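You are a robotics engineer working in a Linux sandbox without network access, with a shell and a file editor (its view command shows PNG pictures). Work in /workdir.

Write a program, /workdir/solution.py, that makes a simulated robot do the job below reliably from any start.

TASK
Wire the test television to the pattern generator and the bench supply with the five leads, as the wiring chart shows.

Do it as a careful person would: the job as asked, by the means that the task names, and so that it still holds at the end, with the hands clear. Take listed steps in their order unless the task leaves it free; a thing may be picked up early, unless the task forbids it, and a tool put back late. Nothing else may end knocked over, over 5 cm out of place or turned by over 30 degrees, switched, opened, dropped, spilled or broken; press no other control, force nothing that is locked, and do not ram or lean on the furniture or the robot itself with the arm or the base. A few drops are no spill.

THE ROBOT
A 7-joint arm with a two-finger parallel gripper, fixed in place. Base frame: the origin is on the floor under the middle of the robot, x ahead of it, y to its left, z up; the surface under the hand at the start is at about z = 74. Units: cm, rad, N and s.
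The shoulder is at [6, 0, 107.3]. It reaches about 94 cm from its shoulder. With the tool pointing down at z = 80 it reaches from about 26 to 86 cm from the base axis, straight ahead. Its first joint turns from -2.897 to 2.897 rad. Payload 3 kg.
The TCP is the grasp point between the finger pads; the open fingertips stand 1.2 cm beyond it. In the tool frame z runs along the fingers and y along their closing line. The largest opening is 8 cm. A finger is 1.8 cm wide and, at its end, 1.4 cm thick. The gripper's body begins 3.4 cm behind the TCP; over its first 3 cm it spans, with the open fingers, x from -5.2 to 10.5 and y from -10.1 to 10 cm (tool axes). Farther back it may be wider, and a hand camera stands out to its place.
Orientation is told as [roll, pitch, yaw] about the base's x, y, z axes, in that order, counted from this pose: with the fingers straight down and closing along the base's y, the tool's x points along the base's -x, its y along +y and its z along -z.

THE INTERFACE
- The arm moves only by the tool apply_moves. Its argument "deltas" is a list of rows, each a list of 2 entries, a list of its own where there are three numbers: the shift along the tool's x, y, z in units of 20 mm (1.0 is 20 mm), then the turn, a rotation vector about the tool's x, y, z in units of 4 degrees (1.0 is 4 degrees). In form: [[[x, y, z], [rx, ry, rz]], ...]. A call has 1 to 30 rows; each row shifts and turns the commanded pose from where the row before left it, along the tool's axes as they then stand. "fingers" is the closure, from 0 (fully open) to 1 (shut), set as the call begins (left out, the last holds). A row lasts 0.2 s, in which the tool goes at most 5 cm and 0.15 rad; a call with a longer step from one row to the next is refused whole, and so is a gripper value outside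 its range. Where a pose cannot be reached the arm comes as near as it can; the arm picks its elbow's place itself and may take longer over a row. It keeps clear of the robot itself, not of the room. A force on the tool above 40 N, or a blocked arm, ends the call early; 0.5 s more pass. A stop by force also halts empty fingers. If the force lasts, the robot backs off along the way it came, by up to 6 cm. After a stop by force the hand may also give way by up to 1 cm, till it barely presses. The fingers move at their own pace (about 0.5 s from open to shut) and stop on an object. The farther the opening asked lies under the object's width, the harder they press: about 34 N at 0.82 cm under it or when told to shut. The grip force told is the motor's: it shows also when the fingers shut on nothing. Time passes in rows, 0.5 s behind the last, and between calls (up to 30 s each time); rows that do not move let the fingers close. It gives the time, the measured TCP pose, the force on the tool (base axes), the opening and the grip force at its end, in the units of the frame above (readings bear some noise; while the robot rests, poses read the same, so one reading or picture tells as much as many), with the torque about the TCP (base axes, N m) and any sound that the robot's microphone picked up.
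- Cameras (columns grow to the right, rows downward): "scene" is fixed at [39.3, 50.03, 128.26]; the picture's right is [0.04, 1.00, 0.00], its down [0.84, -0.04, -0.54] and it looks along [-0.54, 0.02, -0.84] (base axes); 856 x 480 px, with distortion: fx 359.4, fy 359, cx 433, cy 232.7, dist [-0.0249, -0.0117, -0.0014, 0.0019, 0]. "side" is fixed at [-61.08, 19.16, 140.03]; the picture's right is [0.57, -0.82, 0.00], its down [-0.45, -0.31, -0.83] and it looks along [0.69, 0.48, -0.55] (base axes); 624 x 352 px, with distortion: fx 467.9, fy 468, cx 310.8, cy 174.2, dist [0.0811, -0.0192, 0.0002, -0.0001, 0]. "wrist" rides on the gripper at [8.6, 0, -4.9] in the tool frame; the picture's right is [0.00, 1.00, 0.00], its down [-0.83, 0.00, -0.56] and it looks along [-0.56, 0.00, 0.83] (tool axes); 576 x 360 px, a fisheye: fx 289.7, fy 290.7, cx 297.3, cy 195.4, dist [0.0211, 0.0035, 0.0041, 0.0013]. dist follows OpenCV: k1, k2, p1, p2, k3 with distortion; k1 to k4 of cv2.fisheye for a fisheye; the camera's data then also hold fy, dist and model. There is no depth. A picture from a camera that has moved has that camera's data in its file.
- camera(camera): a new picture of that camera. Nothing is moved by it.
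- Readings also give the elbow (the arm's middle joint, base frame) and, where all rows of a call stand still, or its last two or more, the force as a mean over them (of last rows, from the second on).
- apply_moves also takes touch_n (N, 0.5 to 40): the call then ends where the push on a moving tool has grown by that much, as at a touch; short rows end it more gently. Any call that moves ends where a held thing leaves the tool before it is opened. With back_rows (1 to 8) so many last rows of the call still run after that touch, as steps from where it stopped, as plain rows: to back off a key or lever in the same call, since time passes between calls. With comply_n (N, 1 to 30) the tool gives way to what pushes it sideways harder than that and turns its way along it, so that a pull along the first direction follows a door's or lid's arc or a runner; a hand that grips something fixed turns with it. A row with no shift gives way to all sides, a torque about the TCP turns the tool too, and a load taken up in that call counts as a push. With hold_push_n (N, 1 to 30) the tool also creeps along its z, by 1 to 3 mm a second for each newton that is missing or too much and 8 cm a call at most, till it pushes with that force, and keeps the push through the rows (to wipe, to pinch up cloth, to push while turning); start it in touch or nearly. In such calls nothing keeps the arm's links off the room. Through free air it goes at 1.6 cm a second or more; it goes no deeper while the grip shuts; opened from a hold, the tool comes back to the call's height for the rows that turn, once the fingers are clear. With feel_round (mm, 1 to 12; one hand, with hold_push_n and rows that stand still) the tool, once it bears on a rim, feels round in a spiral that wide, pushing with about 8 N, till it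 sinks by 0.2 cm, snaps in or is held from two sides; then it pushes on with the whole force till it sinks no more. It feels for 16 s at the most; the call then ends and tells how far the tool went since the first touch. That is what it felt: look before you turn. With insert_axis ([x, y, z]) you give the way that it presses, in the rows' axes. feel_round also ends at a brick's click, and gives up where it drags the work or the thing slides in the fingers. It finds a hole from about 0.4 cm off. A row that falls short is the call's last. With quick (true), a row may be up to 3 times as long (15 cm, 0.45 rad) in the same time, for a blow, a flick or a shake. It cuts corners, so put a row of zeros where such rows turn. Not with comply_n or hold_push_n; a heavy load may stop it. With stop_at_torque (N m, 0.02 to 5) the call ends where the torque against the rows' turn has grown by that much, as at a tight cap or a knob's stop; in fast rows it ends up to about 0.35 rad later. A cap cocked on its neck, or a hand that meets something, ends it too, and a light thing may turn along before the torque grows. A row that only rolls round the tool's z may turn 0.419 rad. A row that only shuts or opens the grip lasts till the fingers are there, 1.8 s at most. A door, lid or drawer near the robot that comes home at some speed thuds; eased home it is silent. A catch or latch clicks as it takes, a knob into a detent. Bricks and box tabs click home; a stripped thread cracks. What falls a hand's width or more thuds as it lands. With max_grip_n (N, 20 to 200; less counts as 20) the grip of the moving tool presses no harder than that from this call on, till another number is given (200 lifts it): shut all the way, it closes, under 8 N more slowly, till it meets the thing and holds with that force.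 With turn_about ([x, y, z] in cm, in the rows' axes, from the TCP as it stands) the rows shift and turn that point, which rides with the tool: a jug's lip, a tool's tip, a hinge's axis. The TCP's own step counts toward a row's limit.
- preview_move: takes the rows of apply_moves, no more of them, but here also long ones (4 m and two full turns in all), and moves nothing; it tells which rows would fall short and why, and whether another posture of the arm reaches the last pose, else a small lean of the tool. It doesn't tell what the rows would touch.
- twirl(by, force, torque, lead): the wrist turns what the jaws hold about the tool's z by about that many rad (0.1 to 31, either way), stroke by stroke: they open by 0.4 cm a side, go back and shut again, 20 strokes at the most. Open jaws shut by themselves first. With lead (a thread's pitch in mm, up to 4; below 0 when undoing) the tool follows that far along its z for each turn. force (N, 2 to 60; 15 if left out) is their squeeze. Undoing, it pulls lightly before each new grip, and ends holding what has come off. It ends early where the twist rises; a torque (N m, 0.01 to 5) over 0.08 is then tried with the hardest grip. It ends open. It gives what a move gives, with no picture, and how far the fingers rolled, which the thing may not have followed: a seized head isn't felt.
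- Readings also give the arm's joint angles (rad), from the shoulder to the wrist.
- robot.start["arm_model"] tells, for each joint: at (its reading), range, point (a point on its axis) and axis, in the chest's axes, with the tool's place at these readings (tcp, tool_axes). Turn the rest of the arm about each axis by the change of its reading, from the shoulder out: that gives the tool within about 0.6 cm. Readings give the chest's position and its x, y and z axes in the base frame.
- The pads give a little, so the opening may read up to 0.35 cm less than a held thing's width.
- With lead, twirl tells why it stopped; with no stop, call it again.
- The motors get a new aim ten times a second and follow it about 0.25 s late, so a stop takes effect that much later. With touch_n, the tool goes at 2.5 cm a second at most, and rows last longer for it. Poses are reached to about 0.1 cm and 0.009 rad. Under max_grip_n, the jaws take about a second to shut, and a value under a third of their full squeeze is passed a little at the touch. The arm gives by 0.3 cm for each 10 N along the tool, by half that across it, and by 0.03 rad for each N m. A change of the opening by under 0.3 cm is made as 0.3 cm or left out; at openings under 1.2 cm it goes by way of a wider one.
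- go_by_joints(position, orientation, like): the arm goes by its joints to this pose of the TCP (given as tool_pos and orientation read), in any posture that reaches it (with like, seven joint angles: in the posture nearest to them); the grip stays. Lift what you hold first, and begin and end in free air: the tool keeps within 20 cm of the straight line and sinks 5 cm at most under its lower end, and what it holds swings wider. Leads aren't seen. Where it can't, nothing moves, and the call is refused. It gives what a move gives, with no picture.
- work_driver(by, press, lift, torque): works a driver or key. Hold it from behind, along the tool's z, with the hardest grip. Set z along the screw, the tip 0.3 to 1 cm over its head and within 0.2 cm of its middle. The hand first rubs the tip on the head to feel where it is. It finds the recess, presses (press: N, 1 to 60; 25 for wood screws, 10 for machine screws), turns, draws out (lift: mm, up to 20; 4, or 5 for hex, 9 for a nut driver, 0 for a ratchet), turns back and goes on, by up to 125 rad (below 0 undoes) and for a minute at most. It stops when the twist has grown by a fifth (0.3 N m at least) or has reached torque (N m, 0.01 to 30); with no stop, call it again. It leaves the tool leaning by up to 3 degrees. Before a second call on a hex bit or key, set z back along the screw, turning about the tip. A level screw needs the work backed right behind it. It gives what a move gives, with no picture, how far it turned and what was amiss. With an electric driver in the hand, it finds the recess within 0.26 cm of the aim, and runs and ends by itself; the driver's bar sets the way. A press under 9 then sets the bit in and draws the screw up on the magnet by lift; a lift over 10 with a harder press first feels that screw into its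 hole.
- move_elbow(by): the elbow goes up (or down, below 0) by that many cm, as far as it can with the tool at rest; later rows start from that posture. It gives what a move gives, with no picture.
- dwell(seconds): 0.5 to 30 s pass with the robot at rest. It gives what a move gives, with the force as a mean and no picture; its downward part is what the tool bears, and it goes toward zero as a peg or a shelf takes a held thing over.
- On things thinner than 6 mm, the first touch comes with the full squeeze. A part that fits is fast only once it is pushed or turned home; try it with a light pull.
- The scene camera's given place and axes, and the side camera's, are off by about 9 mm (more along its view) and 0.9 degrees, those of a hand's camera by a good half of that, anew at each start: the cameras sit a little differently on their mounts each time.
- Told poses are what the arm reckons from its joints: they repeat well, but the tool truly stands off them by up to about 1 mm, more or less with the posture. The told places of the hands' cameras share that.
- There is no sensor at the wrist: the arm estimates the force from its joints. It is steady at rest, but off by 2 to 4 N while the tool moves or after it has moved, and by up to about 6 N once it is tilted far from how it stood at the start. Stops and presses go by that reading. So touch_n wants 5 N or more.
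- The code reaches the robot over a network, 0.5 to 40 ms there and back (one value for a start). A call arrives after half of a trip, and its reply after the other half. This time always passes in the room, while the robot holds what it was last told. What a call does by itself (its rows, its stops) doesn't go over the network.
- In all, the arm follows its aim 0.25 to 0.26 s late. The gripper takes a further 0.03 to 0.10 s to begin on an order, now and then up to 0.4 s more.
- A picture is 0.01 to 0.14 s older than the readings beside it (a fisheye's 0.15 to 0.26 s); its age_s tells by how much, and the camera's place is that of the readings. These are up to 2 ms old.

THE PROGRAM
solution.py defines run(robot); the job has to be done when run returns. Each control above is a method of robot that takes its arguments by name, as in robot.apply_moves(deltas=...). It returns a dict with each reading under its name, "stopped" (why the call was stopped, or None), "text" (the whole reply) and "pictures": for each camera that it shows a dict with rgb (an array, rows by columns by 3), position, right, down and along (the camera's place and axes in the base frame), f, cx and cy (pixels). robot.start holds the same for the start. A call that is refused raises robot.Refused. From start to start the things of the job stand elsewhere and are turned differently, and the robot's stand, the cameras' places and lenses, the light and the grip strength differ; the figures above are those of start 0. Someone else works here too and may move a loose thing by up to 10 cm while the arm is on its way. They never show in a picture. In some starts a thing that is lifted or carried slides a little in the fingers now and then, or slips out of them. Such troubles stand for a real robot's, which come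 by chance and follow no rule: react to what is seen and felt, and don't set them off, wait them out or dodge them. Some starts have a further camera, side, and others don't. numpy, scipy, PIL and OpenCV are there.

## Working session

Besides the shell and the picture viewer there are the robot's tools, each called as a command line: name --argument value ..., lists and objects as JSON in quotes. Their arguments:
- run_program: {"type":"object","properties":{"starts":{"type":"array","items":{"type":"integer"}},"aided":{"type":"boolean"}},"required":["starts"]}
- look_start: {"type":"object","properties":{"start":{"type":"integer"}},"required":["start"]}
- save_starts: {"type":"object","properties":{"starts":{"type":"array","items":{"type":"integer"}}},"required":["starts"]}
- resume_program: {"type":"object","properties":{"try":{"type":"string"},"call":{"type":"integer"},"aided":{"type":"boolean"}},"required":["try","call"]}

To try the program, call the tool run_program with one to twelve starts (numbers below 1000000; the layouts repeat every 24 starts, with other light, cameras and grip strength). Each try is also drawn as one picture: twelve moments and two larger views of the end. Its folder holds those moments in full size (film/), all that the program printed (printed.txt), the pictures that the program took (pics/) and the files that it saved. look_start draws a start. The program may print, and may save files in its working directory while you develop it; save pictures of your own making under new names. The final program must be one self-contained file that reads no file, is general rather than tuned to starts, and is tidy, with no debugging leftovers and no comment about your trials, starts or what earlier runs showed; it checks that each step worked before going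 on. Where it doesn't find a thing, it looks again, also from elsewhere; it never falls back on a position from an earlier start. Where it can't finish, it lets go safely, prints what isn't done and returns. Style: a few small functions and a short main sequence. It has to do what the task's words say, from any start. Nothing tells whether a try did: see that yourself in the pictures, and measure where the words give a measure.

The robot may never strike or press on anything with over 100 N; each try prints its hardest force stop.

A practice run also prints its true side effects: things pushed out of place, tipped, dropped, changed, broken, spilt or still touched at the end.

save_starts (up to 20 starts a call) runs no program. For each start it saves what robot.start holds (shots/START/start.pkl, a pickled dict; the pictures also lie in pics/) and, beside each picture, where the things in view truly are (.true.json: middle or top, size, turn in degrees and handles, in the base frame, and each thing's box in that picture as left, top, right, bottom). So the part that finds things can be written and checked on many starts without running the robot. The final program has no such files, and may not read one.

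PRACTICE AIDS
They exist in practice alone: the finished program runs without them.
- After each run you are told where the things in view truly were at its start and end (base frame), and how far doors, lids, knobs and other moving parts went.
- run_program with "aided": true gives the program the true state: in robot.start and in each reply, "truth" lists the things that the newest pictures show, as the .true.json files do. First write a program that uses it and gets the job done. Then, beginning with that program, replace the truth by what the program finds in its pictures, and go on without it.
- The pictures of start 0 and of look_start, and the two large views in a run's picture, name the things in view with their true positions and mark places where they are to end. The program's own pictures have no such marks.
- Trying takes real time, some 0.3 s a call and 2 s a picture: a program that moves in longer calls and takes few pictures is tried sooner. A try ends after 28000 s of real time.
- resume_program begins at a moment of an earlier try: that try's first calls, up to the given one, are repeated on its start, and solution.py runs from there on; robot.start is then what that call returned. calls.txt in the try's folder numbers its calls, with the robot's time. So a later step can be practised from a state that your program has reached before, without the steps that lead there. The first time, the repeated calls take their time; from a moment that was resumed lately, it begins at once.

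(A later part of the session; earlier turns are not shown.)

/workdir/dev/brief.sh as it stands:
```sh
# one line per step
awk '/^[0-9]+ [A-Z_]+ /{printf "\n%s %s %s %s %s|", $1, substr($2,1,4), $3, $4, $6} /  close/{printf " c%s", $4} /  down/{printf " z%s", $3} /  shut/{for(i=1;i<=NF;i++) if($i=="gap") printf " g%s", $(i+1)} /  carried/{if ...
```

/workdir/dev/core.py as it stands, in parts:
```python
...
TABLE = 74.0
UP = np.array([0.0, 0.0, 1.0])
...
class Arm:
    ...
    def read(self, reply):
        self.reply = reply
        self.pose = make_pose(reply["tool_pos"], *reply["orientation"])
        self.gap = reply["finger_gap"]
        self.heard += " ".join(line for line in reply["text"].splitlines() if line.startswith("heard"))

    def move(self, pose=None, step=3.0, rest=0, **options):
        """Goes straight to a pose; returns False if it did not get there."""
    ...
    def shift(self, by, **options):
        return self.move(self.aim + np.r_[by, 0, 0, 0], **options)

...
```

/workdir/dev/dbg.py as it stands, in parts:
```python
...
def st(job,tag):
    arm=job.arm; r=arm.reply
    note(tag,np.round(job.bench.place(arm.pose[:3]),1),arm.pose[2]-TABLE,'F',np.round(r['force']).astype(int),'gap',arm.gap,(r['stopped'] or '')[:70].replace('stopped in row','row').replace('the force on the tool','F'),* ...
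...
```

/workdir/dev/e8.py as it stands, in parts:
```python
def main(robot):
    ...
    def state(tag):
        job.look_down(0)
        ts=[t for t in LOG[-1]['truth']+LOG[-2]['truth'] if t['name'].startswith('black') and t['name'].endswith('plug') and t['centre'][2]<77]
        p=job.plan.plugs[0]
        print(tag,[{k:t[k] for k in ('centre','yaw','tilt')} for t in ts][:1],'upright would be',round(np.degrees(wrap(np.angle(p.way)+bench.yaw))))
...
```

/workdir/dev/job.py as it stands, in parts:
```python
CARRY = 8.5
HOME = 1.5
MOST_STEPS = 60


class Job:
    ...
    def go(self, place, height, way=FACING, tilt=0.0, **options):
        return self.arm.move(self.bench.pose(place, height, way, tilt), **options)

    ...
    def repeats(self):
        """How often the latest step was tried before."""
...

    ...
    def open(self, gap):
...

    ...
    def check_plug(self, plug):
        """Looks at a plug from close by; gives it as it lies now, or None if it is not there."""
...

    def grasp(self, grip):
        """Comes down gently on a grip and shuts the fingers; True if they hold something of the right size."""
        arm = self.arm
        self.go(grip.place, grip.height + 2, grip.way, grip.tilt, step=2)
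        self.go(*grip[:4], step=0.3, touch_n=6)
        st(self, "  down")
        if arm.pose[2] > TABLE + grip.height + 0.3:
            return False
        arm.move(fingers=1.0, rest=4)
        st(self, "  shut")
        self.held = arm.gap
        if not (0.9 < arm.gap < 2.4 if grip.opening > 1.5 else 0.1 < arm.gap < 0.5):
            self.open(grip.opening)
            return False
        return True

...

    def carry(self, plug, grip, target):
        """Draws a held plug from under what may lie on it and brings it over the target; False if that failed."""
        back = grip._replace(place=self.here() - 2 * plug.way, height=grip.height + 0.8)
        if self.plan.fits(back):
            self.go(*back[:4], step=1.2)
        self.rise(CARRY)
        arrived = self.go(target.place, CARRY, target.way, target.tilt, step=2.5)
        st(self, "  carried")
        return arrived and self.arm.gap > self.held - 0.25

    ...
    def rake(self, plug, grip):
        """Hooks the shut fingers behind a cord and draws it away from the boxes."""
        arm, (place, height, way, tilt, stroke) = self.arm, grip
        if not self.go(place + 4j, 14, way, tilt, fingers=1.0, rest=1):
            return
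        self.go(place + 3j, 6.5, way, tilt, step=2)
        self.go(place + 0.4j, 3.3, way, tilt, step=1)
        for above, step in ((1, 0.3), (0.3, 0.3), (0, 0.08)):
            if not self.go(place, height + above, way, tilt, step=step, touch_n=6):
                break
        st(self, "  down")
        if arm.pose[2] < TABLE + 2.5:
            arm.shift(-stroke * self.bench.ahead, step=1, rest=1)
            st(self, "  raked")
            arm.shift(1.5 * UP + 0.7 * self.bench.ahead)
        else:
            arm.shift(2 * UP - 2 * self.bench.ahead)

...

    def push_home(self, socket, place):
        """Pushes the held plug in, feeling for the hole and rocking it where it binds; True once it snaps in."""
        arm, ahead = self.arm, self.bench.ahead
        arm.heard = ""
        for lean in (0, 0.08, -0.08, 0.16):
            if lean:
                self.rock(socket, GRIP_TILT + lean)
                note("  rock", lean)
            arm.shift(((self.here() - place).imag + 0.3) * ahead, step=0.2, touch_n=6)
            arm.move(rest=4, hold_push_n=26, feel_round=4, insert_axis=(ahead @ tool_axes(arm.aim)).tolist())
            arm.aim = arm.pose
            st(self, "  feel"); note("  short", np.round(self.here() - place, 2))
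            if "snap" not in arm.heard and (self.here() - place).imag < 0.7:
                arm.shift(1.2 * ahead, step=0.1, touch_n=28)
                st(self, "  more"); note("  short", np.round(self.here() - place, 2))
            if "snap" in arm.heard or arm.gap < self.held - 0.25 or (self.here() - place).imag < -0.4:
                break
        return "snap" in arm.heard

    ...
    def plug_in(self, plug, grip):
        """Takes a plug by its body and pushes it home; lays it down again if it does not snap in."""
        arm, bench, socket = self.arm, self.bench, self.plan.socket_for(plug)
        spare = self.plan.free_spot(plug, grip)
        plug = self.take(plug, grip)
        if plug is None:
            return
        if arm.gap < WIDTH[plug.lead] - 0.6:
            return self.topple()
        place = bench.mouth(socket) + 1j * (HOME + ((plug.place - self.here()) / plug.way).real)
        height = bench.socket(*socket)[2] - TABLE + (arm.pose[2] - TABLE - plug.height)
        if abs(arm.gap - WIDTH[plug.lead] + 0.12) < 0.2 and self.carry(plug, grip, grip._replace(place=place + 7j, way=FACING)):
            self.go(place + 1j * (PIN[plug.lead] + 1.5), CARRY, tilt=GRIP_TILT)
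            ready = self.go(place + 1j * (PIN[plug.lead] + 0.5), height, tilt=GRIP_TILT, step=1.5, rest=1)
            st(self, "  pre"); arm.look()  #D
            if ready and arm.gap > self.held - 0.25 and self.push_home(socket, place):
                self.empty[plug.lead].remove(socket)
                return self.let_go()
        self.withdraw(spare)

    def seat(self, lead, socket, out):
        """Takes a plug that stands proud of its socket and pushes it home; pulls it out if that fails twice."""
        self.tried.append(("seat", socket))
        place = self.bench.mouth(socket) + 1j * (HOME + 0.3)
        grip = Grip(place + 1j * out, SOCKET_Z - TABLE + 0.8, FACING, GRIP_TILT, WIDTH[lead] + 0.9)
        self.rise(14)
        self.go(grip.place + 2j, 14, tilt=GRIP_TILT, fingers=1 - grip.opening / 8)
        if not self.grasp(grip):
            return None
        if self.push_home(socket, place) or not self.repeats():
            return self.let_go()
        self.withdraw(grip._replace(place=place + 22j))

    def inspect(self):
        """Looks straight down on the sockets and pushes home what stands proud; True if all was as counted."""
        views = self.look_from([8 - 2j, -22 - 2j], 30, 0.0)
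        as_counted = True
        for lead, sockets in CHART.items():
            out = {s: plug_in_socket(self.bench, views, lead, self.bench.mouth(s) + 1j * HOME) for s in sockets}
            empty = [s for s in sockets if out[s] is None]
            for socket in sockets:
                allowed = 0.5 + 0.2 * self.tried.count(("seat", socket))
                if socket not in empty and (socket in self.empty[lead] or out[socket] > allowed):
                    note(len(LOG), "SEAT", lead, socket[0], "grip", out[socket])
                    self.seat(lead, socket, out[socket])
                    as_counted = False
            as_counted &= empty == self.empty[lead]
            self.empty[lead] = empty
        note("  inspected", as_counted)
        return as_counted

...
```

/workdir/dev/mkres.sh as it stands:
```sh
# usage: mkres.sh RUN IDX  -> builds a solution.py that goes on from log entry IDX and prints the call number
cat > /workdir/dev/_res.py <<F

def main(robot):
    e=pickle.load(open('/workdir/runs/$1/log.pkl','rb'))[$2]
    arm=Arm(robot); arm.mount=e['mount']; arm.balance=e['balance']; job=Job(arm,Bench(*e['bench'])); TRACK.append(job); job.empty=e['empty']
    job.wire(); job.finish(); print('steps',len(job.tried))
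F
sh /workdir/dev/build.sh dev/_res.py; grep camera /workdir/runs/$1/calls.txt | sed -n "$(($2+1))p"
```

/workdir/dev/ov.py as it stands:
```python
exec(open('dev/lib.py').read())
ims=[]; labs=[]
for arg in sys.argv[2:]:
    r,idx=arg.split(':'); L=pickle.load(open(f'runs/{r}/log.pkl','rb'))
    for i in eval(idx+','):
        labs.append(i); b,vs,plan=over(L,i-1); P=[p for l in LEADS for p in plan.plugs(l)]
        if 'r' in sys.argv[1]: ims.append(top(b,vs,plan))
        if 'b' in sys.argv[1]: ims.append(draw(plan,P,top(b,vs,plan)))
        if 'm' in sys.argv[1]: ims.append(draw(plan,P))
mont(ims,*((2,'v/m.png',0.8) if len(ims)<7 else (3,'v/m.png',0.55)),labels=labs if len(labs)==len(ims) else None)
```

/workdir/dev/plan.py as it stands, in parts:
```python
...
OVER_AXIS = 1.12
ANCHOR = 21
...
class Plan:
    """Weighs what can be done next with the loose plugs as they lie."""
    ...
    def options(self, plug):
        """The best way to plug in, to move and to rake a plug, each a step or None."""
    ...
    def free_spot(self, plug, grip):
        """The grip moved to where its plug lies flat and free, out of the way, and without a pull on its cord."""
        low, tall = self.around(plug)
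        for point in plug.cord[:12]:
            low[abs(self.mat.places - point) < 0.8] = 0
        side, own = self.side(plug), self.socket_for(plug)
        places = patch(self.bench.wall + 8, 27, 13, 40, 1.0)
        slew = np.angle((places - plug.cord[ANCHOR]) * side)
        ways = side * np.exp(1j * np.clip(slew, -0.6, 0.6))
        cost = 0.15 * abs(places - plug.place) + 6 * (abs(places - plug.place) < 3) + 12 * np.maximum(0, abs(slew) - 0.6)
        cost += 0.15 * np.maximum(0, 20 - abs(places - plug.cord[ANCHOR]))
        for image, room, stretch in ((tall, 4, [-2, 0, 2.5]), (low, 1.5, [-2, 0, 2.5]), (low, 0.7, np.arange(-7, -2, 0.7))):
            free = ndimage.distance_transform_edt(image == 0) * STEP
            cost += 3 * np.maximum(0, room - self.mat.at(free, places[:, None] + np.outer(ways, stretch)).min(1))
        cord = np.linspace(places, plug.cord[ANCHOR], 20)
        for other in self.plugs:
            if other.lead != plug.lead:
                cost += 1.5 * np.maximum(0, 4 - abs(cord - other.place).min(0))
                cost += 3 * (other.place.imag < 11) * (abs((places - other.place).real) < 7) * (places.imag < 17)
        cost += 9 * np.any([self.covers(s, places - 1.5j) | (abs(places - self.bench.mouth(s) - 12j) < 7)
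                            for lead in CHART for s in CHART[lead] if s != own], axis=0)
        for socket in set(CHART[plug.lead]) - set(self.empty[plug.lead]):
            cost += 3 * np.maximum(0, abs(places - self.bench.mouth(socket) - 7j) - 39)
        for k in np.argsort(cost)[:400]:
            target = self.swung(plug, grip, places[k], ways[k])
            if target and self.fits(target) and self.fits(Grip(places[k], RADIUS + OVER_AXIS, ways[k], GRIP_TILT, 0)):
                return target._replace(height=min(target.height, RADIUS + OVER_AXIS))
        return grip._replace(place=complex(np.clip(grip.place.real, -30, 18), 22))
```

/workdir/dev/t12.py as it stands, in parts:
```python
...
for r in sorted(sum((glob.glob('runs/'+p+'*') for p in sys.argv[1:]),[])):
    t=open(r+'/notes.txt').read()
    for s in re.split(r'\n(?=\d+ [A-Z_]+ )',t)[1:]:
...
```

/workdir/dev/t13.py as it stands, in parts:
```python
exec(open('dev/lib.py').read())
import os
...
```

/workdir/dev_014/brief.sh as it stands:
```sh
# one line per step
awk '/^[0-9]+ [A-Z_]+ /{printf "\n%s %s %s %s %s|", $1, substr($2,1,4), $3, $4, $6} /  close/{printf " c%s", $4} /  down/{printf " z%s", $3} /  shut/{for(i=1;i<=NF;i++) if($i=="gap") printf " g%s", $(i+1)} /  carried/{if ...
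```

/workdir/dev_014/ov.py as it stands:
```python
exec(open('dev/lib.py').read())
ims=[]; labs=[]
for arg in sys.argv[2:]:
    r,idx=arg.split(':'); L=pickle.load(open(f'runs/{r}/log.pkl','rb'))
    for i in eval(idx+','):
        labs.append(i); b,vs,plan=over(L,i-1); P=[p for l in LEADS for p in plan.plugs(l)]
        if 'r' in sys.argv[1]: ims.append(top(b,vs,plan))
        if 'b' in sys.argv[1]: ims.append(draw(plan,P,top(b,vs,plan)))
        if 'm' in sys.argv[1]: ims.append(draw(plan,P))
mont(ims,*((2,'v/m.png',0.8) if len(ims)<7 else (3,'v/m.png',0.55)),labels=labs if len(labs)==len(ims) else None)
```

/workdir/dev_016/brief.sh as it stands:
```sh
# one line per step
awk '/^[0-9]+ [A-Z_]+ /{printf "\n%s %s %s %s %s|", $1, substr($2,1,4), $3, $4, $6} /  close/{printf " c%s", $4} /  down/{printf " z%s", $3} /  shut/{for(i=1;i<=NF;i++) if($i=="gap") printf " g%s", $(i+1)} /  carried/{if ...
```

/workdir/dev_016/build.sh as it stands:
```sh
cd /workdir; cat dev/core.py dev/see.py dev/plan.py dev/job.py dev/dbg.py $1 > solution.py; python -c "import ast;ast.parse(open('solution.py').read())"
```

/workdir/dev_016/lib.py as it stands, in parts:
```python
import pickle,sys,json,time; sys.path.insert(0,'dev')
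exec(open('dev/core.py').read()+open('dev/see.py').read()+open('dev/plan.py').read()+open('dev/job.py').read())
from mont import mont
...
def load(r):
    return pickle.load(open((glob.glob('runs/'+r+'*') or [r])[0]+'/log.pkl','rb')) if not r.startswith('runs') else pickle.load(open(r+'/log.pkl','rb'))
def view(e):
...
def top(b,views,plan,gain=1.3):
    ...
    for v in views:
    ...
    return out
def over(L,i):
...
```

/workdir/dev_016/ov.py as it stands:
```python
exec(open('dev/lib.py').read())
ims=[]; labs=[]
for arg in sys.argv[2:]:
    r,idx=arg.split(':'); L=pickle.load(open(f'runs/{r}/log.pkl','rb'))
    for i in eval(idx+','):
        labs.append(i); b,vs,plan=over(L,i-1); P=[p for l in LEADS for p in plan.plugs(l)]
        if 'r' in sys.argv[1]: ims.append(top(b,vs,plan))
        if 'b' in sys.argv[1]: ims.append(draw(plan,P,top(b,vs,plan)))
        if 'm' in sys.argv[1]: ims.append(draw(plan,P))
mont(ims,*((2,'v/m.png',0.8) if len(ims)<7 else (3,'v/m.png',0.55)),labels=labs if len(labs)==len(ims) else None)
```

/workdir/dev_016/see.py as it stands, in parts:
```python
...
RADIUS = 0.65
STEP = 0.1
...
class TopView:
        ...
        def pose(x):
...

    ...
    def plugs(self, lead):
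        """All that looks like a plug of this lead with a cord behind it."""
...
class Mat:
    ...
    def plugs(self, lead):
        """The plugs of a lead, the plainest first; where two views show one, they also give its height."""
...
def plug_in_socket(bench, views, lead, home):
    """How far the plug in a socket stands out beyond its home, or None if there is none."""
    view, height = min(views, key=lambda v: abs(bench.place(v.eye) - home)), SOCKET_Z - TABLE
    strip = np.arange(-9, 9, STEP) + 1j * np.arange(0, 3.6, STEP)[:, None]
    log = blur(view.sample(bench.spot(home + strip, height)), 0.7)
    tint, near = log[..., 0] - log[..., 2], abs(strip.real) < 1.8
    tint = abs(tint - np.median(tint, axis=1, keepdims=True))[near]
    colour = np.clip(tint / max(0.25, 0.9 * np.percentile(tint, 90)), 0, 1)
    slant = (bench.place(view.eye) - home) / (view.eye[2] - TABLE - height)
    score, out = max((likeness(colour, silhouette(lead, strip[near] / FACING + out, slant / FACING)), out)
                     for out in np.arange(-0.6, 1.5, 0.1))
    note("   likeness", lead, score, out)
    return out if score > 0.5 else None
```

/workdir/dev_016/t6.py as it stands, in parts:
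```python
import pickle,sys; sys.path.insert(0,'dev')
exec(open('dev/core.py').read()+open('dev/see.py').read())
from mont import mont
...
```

View /workdir/v/m.png

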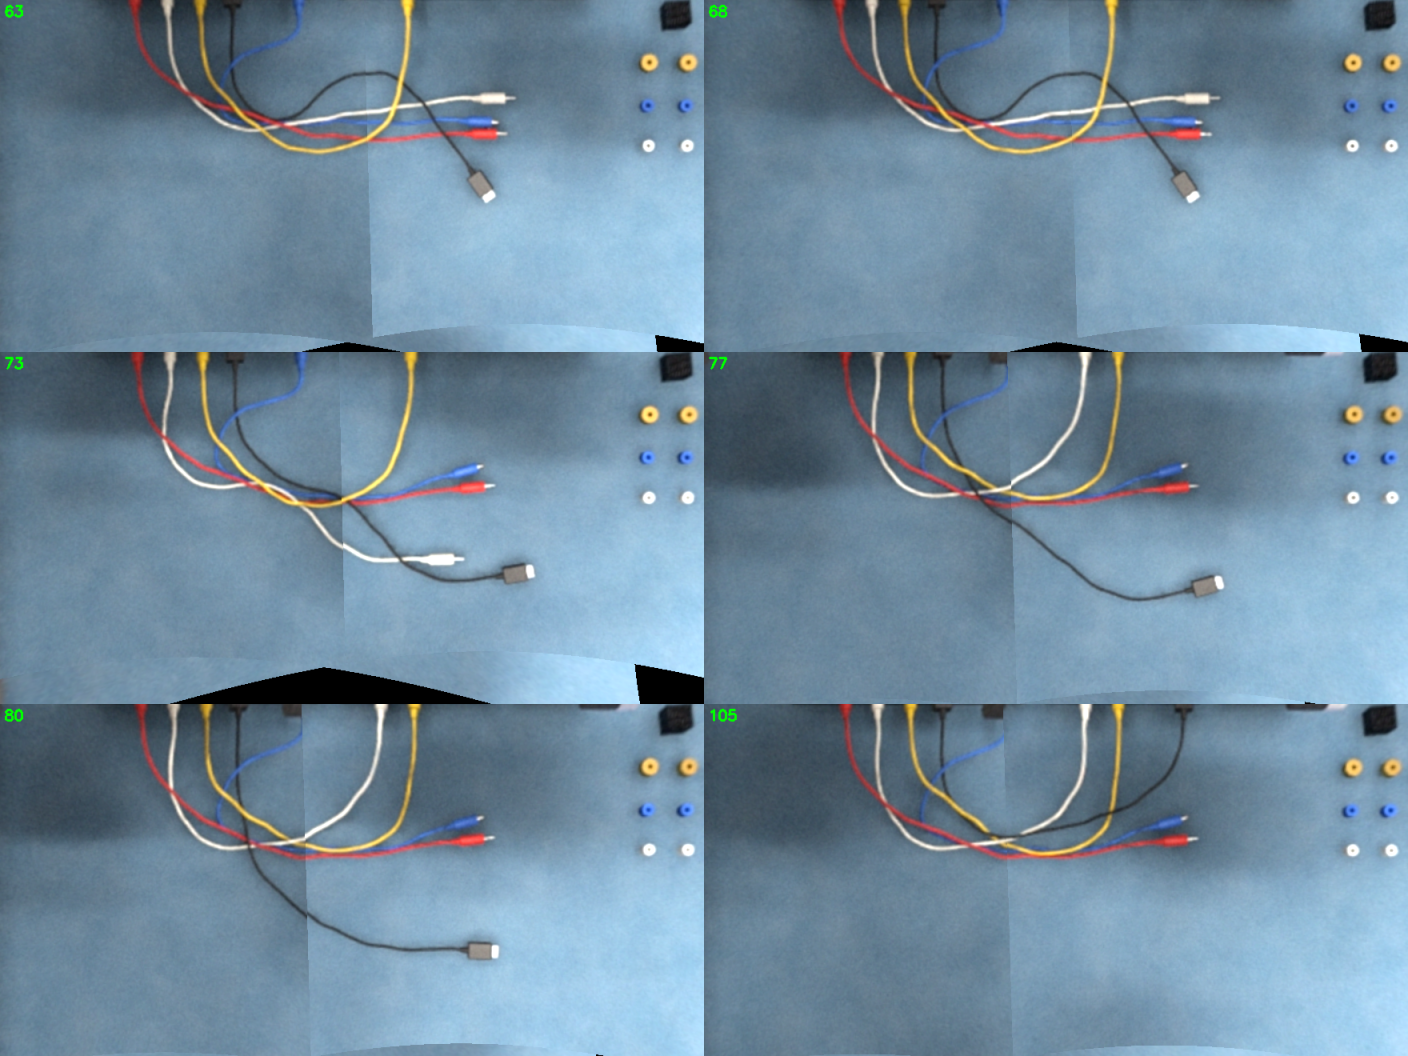

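```bash
cd /workdir && cp -r dev dev_022 && python - <<'E'
import re
p='dev/job.py'; t=open(p).read()
old=t[t.index("    def grasp(self, grip):"):t.index("    def carry(self")]
new='''    def descend(self, grip):
        """Comes down gently on a grip; False if the fingers land on something."""
        self.go(grip.place, grip.height + 2, grip.way, grip.tilt, step=2)
        self.go(*grip[:4], step=0.3, touch_n=6)
        st(self, "  down")
        return self.arm.pose[2] < TABLE + grip.height + 0.3

    def sweep_aside(self):
        """Presses lightly on what the fingers have landed on, and draws it aside by opening them."""
        self.arm.shift(-0.2 * UP, step=0.1)
        st(self, "  pressed")
        self.open(8)
        st(self, "  swept")

    def grasp(self, grip):
        """Shuts the fingers; True if they hold something of the right size."""
        arm = self.arm
        arm.move(fingers=1.0, rest=4)
        st(self, "  shut")
        self.held = arm.gap
        if not (0.9 < arm.gap < 2.4 if grip.opening > 1.5 else 0.1 < arm.gap < 0.5):
            self.open(grip.opening)
            return False
        return True

    def take(self, plug, grip):
        """Closes the fingers on a plug or its cord; gives the plug as last seen, or None if it is not held."""
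        self.go(grip.place, 16, grip.way, grip.tilt, fingers=1 - grip.opening / 8)
        if not self.go(grip.place, CARRY, grip.way, grip.tilt, rest=1):
            return None
        if grip.opening > 1.5:
            seen = self.check_plug(plug)
            if seen is None and self.repeats() % 2 == 0:
                return None
            if seen and seen is not plug:
                spin = seen.way / plug.way
                grip, plug = grip._replace(place=seen.place + (grip.place - plug.place) * spin, way=grip.way * spin), seen
        if not self.descend(grip):
            return self.sweep_aside()
        return plug if self.grasp(grip) else None

'''
t=t.replace(old,new)
t=t.replace('''        if not self.grasp(grip):
            return None
        if self.push_home(socket, place) or not self.repeats():''','''        if not (self.descend(grip) and self.grasp(grip)):
            return None
        if self.push_home(socket, place, LEANS if self.repeats() else LEANS[:1]) or not self.repeats():''')
t=t.replace('''    def push_home(self, socket, place):''','''    def push_home(self, socket, place, leans):''').replace("for lean in (0, 0.08, -0.08, 0.16):","for lean in leans:")
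t=t.replace("self.push_home(socket, place):","self.push_home(socket, place, LEANS):")
t=t.replace("MOST_STEPS = 60\n","MOST_STEPS = 60\nLEANS = (0, 0.08, -0.08, 0.16)\n")
t=t.replace("if arm.pose[2] < TABLE + 2.5:\n            arm.shift(-stroke * self.bench.ahead, step=1, rest=1)","if arm.pose[2] < TABLE + 2.85:\n            arm.shift(-stroke * self.bench.ahead, step=0.5, rest=1, touch_n=15)")
t=t.replace("allowed = 0.5 + 0.2","allowed = 0.55 + 0.2")
open(p,'w').write(t)
p='dev/see.py'; t=open(p).read()
t=t.replace('''    tint, near = log[..., 0] - log[..., 2], abs(strip.real) < 1.8
    tint = abs(tint - np.median(tint, axis=1, keepdims=True))[near]
''','''    tint, near = log @ ([-0.5, -1, 1.5] if lead == "blue" else [1, 0, -1]), abs(strip.real) < 1.8
    tint = (tint - np.median(tint, axis=1, keepdims=True))[near]
''')
open(p,'w').write(t)
E
sh dev/mkres.sh 022_start87 79
```

```text
410 658.6 s camera
```

```bash
cd /workdir && sh dev/brief.sh runs/022_start91 | head -24 | cut -c1-120; python dev/ov.py r 022_start91:46,50,54,58,61,65,69,72,75
```

```text
11 RAKE white (11.5+7.4j) (-4.2-1.3j)| z1.5
13 RAKE black (24.8+4.8j) (-4.2-1.3j)| z1.54
15 LAY_ blue (26.2+14j) (-0.3+0j)| c0.99 z1.49 g1.17
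18 RAKE black (24.8+9.6j) (-8.3-1.1j)| z1.51
20 LAY_ red (-30.1+15.8j) (-0.3+0j)| c0.98 z1.44 g1.15
23 LAY_ white (-39.6+10.4j) (-0.3-0.6j)| c0.97 z1.46 g1.15
26 LAY_ blue (-28.8+12.1j) (-0.3+0j)| c0.95 z1.53 g1.19
29 RAKE black (-25.4+7.1j) (-4.5+1.3j)| z1.51
31 PLUG blue (-41.6+13.4j) (-0.3+0j)| c0.96 z1.51 g1.19 SNAP 0.22j
35 PLUG red (16.6+19.1j) (-0.3-0j)| c0.98 z1.64 g1.19 SNAP (-0.01-0.12j)
39 PLUG yellow (22.8+28.7j) (-0.3-0j)| c0.99 z1.79 g1.17 SNAP (-0.03-0.06j)
43 PLUG black (-25.7+10.8j) (-0.3+0j)| c0.85 z1.61 g2.02 SNAP (0.02-0.01j)
47 PLUG white (-37.5+25.1j) (-0.3-0j)| c0.98 z1.7 g1.15 SNAP (0.02-0.23j)
51 PLUG yellow (-29.2+22.5j) (-0.3-0j)| c0.98 z1.56 g1.17 SNAP (0.01+0.13j)
55 PLUG red (-34.8+17.6j) (-0.3+0j)| c0.98 z1.74 g1.15 SNAP (0.04+0.05j)
61 LAY_ black (24.9+9.9j) (-0.3+0.6j)| c0.97 z1.71 g2.03
64 PLUG white (11.4+11j) (-0.3-0j)| c0.93 z1.67 g1.15 SNAP (0.01-0.12j)
68 PLUG blue (9.6+22.7j) (-0.3+0j)| c0.98 z1.64 g1.15 SNAP -0.22j
72 PLUG black (2.8+18j) (-0.3+0j)| c0.89 z1.72 g1.24
75 PLUG black (3+18.7j) (-0.3+1.7j)| c0.87 z1.59 g1.24
78 PLUG black (0.9+19.6j) 1.2j| c0.88 z1.65 g1.24
83 LAY_ black (-1.1+19.2j) (-0.3+0j)| c0.89 z1.34 g1.24
88 PLUG black (17+22.2j) (-0.8+0j)| c0.95 z1.43 g2.05 (-0.03+0.5j) (0.01+0.47j) R0.08 (-0.09+0.64j) (-0.09+0.56j) R-0.08
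```

View /workdir/v/m.png

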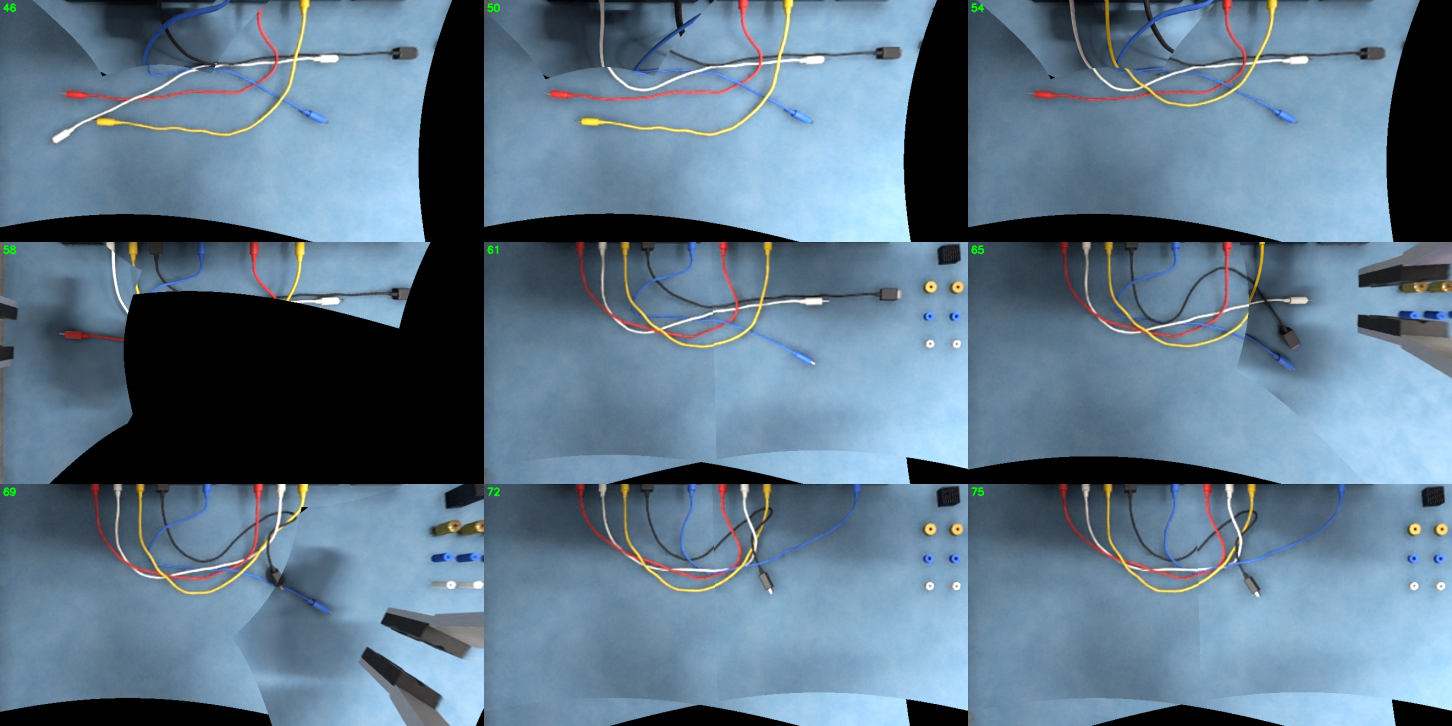

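```bash
cd /workdir && cat > dev/t14.py <<'E'
src=open('dev/lib.py').read().replace("open('dev/plan.py').read()","PL")
PL=open('dev/plan.py').read().replace("                return target._replace(height=min(target.height, RADIUS + OVER_AXIS))","                self.sc=(cost[k],abs(places[k]-plug.cord[ANCHOR]),slew[k],places[k],ways[k]); return target._replace(height=min(target.height, RADIUS + OVER_AXIS))")
exec(src)
import re
from multiprocessing import Pool
def one(a):
    r,i,lead,z=a
    L=pickle.load(open(r+'/log.pkl','rb')); j=i-1
    while L[j]['tag']!='look_down': j-=1
    b,vs,mat=over(L,j); plan=Plan(b,mat,L[j]['empty'],[])
    p=min((p for p in plan.plugs if p.lead==lead),key=lambda p:abs(p.place-z),default=None)
    if p is None: return None
    m=plan.options(p)[1]
    if not m: return None
    plan.sc=None; t=time.time(); plan.free_spot(p,m.grip)
    return r[5:],i,lead,np.round(z),plan.sc,time.time()-t
J=[]
for r in sorted(sum((glob.glob('runs/'+p+'*') for p in sys.argv[1:]),[])):
    for n,m in enumerate(re.finditer(r'^(\d+) LAY_FREE (\w+) (\S+)',open(r+'/notes.txt').read(),re.M)):
        if int(m.group(1))<75: J.append((r,int(m.group(1)),m.group(2),complex(m.group(3).strip('()'))))
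R=[x for x in Pool(4).map(one,J) if x and x[4]]
print(len(R),'cost pct',np.percentile([x[4][0] for x in R],[10,50,75,90,100]),'len pct',np.percentile([x[4][1] for x in R],[0,10,25,50,90]),'t',np.mean([x[5] for x in R]))
for x in R:
    if x[4][0]>9 or x[4][1]<11: print(x[0],int(x[0][-2:])%24,x[1],x[2],x[3],'->',np.round(x[4][3]),'cost %.1f len %.1f slew %.2f'%x[4][:3])
E
nproc; time python dev/t14.py 017 022
```

```text
2
108 cost pct [ 0.47  1.55  2.33  3.78 10.46] len pct [11.03 20.18 21.67 24.42 31.77] t 0.1870160080768444
017_start67 19 72 blue (-25+13j) -> (-19+15j) cost 10.5 len 17.4 slew -0.26
real	1m19.383s
user	2m25.030s
sys	0m10.383s
```

resume_program --try "022_start87" --call 410

```text
start 87: the program ran to its end; ended at 1103 s after 263 calls; force stops 1, the hardest at 40 N; side effects: none; picture: runs/024_start87/film.png
truly, at the start (base frame, cm): blue power lead middle [58.4, -11.7, 74.3]; blue power plug middle [58.1, 13.8, 74.6], turned 1.0 degrees; blue power plug middle [59.0, -37.1, 74.6], turned -179.0 degrees; black digital lead middle [67.7, -17.6, 74.3]; black digital plug middle [68.1, 7.9, 74.6], turned -1.0 degrees; black digital plug middle [67.3, -43.0, 74.6], turned 179.0 degrees; yellow video lead middle [48.0, -12.1, 74.3]; yellow video plug middle [45.4, 13.5, 74.6], turned 6.0 degrees; yellow video plug middle [50.5, -37.6, 74.6], turned -174.0 degrees; white audio lead middle [63.4, -17.0, 74.3]; white audio plug middle [63.3, 8.7, 74.6], turned 0.0 degrees; white audio plug middle [63.7, -42.7, 74.6], turned -180.0 degrees; red audio lead middle [55.1, -20.0, 74.3]; red audio plug middle [56.6, 5.6, 74.6], turned -3.0 degrees; red audio plug middle [53.8, -45.7, 74.6], turned 177.0 degrees; white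 spacer middle [54.7, 23.1, 74.6], turned 90.0 degrees
truly, at the end (base frame, cm): blue power lead middle [62.5, -9.6, 76.7]; blue power plug middle [71.7, 9.3, 78.5], turned -88.0 degrees; blue power plug middle [71.7, -21.4, 78.5], turned -90.0 degrees; black digital lead middle [60.8, -12.6, 76.4]; black digital plug middle [71.6, 1.9, 78.5], turned -90.0 degrees; black digital plug middle [71.6, -28.8, 78.5], turned -90.0 degrees; yellow video lead middle [60.9, -16.4, 76.2]; yellow video plug middle [71.9, -5.5, 78.5], turned -90.0 degrees; yellow video plug middle [71.9, -32.5, 78.5], turned -90.0 degrees; white audio lead middle [61.4, -19.4, 76.2]; white audio plug middle [71.9, -9.2, 78.5], turned -90.0 degrees; white audio plug middle [71.9, -36.2, 78.5], turned -91.0 degrees; red audio lead middle [60.1, -25.8, 76.0]; red audio plug middle [71.9, -12.9, 78.5], turned -91.0 degrees; red audio plug middle [71.9, -39.9, 78.5], turned -90.0 degrees
steps 13
```

```bash
cd /workdir && sh dev/brief.sh runs/024_start87 | cut -c1-150; grep -A7 -m2 "PLUG_IN" runs/024_start87/notes.txt | cut -c1-150; grep -B3 "40 N" runs/024_start87/notes.txt | cut -c1-150; python dev/ov.py r 024_start87:2,5,8,11
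```

```text
2 LAY_ black (11.4+31.1j) (-0.3+0j)|
4 LAY_ black (11.4+31j) (-0.3-0j)| c0.95 z1.7 g2.0
7 LAY_ black (11+28.1j) (-0.3+0j)| c0.97 z1.67 g2.02
10 PLUG blue (9.6+15.2j) (-0.8+0j)| c0.98 z2.44
13 PLUG red (10.4+17.5j) 0.6j| c0.99 z2.64
16 PLUG red (10.4+17.5j) 0.6j| c0.99 z2.65
19 LAY_ blue (9.6+15j) 0j| c0.99 z2.53
22 LAY_ red (10.4+17.6j) (-0+0.6j)| c0.99 z2.58
25 PLUG red (10.4+17.6j) 0j| c0.99 z1.83 g1.15 (0.06+0.73j) R0.08 (0.11+0.59j) (0.03-0.04j) R-0.08 (0.45-0.54j) (0.55-0.59j)
31 SEAT white television 0.9| z5.42 g1.15 (0.07+0.74j)
31 SEAT red generator 0.7| z5.23 g1.18 SNAP (0.16+0.01j)
33 PLUG blue (9.5+14.8j) (-0.3+1.7j)| c0.98 z1.75 g1.15 (0.11+0.32j) (0.1+0.27j) R0.08 (0.18+0.36j) SNAP (0.16-0.05j)
37 PLUG black (11+31.7j) (-0.3-1.2j)| c0.97 z1.65 g2.02 SNAP (0.05+0.05j)
10 PLUG_IN blue (9.6+15.2j) grip (-0.8+0j) 1.77 0.17 3.55
  close (0.18-0.16j) -0.23 0.98
  down (8.8+15.4j) 2.44 F [1 1 1] gap 3.5 row 7: F changed by as much as was aske
  pressed (8.8+15.4j) 2.4 F [1 1 5] gap 3.5 
  swept (8.8+15.4j) 2.31 F [1 0 1] gap 8.0 
  elbow [-2.318, -0.386, 2.224, 1.653, 0.26, 1.639, -0.152] None [ 0.1  -0.01  0.   -0.    0.    0.  ]
  elbow [-2.857, -1.112, 1.616, 1.225, 0.798, 1.887, -1.025] None [ 0.    0.    0.03 -0.    0.   -0.  ]
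t 778.3 blu(10,15)0.99 bla(10,31)0.97 red(10,17)0.99 
--
13 PLUG_IN red (10.4+17.5j) grip 0.6j 1.77 0.17 3.36
  close (0.14-0.11j) -0.66 0.99
  down (10.4+18j) 2.64 F [1 0 2] gap 3.4 row 7: F changed by as much as was aske
  pressed (10.4+18j) 2.65 F [1 0 6] gap 3.4 
  swept (10.4+18j) 2.65 F [0 0 2] gap 7.95 
  elbow [-2.213, -0.469, 2.066, 1.637, 0.34, 1.67, -0.213] None [ 0.21  0.03 -0.02 -0.    0.01 -0.  ]
  elbow [-2.857, -1.117, 1.614, 1.206, 0.799, 1.908, -1.014] None [-0.02  0.    0.01 -0.    0.   -0.  ]
t 803.4 blu(10,15)0.99 bla(10,31)0.97 red(10,17)0.99 
```

View /workdir/v/m.png

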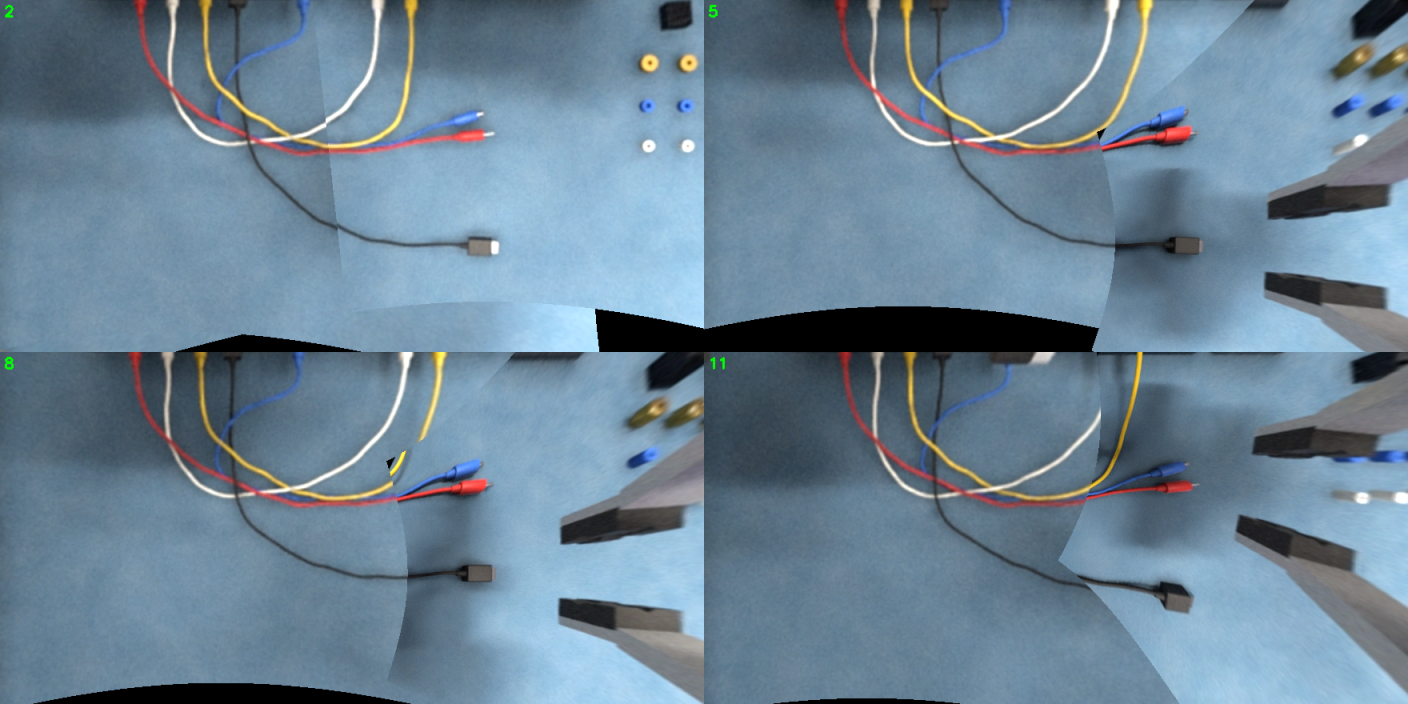

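```bash
cd /workdir && python - <<'E'
exec(open('dev/lib.py').read())
L=pickle.load(open('runs/022_start94/log.pkl','rb')); ims=[]
for i in (100,108,122,124):
    b,vs,mat=over(L,i); im=top(b,vs,mat); c=mat.places[0,0]; x=int((-8-c.real)/STEP)
    ims.append(cv2.resize(im[:220,x:x+260],None,fx=1.5,fy=1.5,interpolation=cv2.INTER_CUBIC)); print([(np.round(p.place,1),round(p.height,2),round(p.score,2)) for p in mat.plugs('yellow')])
cv2.imwrite('v/m.png',np.hstack(ims))
E
grep -A3 "^103 " runs/022_start94/notes.txt | cut -c1-150; awk '/^25 /,/^33 /' runs/024_start87/notes.txt | grep -v likeness | cut -c1-140
```

```text
[(np.complex128(5.3+8.8j), np.float64(0.65), np.float64(0.99)), (np.complex128(-20.6+7.5j), 0.65, np.float64(0.73))]
[(np.complex128(5.3+8.9j), np.float64(0.65), np.float64(0.99))]
[(np.complex128(5.3+8.6j), np.float64(0.65), np.float64(0.99))]
[(np.complex128(5.4+10.5j), np.float64(0.65), np.float64(0.99))]
103 RAKE yellow (5.2+8.9j) grip (0.5-1.2j) 1.5 0.35 2.93
  down (4.8+7.9j) 2.76 F [1 0 1] gap 0.0 row 3: F changed by as much as was aske
t 1078.8 yel(5,9)0.99 
  options rake-yel5:5.9 lay_-yel5:45.9
25 PLUG_IN red (10.4+17.6j) grip 0j 1.77 0.17 2.2
  close (0.08-0.1j) -0.28 0.99
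  down (10.4+17.7j) 1.83 F [-1  0  0] gap 2.15 
  shut (10.4+17.7j) 1.83 F [-1  0  0] gap 1.15 
  carried (-3.8+8.7j) 8.58 F [-1  0 -2] gap 1.15 
  pre (-3.7+3.6j) 5.59 F [ 0 -1 -1] gap 1.15 
  feel (-3.6+2.3j) 5.5 F [-1 -1 -2] gap 1.15 row 5: it sank and bears again, or is held from two sides; 
  short (0.06+0.73j)
  rock 0.08
  feel (-3.6+2.2j) 6.0 F [ -9   7 -10] gap 1.15 
  short (0.11+0.59j)
  more (-3.7+1.5j) 6.09 F [-29   9  -4] gap 1.15 
  short (0.03-0.04j)
  rock -0.08
  feel (-3.2+1j) 6.57 F [0 0 0] gap 0.0 row 5: the held thing left the tool; the commanded pose is 
  short (0.45-0.54j)
  more (-3.1+1j) 6.67 F [-6  2  3] gap 0.0 row 11: F changed by as much as was ask
  short (0.55-0.59j)
  elbow [-1.883, -0.38, 1.717, 1.894, 0.291, 1.571, -0.279] None [ 0.   -0.03  0.    0.    0.   -0.  ]
  elbow [-2.855, -1.045, 1.637, 1.358, 0.703, 1.789, -1.121] None [-0.06  0.    0.06  0.    0.   -0.  ]
t 948.9 blu(10,15)0.99 bla(10,31)0.99 red(-4,4)0.79 {'red'}
  elbow [-2.857, -1.066, 1.634, 1.332, 0.752, 1.791, -1.105] None [-0.02  0.    0.03 -0.   -0.   -0.  ]
  elbow [-2.679, -0.559, 2.515, 1.47, 0.339, 1.22, -0.199] None [ 0.13 -0.16  0.07  0.   -0.   -0.01]
31 SEAT white television grip 0.9
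  down (-27.1+2.6j) 5.42 F [ 0 -2  0] gap 2.15 
  shut (-27+2.6j) 5.39 F [-2  0 -1] gap 1.15 
  feel (-26.9+2.6j) 5.37 F [0 0 1] gap 1.15 row 5: it sank and bears again, or is held from two sides; 
  short (0.07+0.74j)
31 SEAT red generator grip 0.7
  down (-3.7+2.4j) 5.23 F [-1  0  0] gap 2.05 
  shut (-3.6+2.5j) 5.2 F [-3  2  1] gap 1.18 
  feel (-3.5+1.8j) 5.31 F [-2 -1  0] gap 1.18 row 5: it sank and bears again, or is held from two sides;  heard: snap
  short (0.16+0.01j)
  inspected False
  elbow [-2.079, -0.639, 1.824, 1.634, 0.504, 1.731, -0.337] None [ 0.08 -0.06 -0.01  0.    0.   -0.  ]
  elbow [-2.855, -1.105, 1.627, 1.22, 0.789, 1.892, -1.014] None [-0.02  0.02  0.02  0.    0.    0.  ]
t 1010.6 blu(10,15)0.99 bla(10,31)0.97 
  options plug-blu10:5.3 plug-bla10:19.6 lay_-bla10:44.2 lay_-blu10:50.7
33 PLUG_IN blue (9.5+14.8j) grip (-0.3+1.7j) 1.62 0.17 5.68
```

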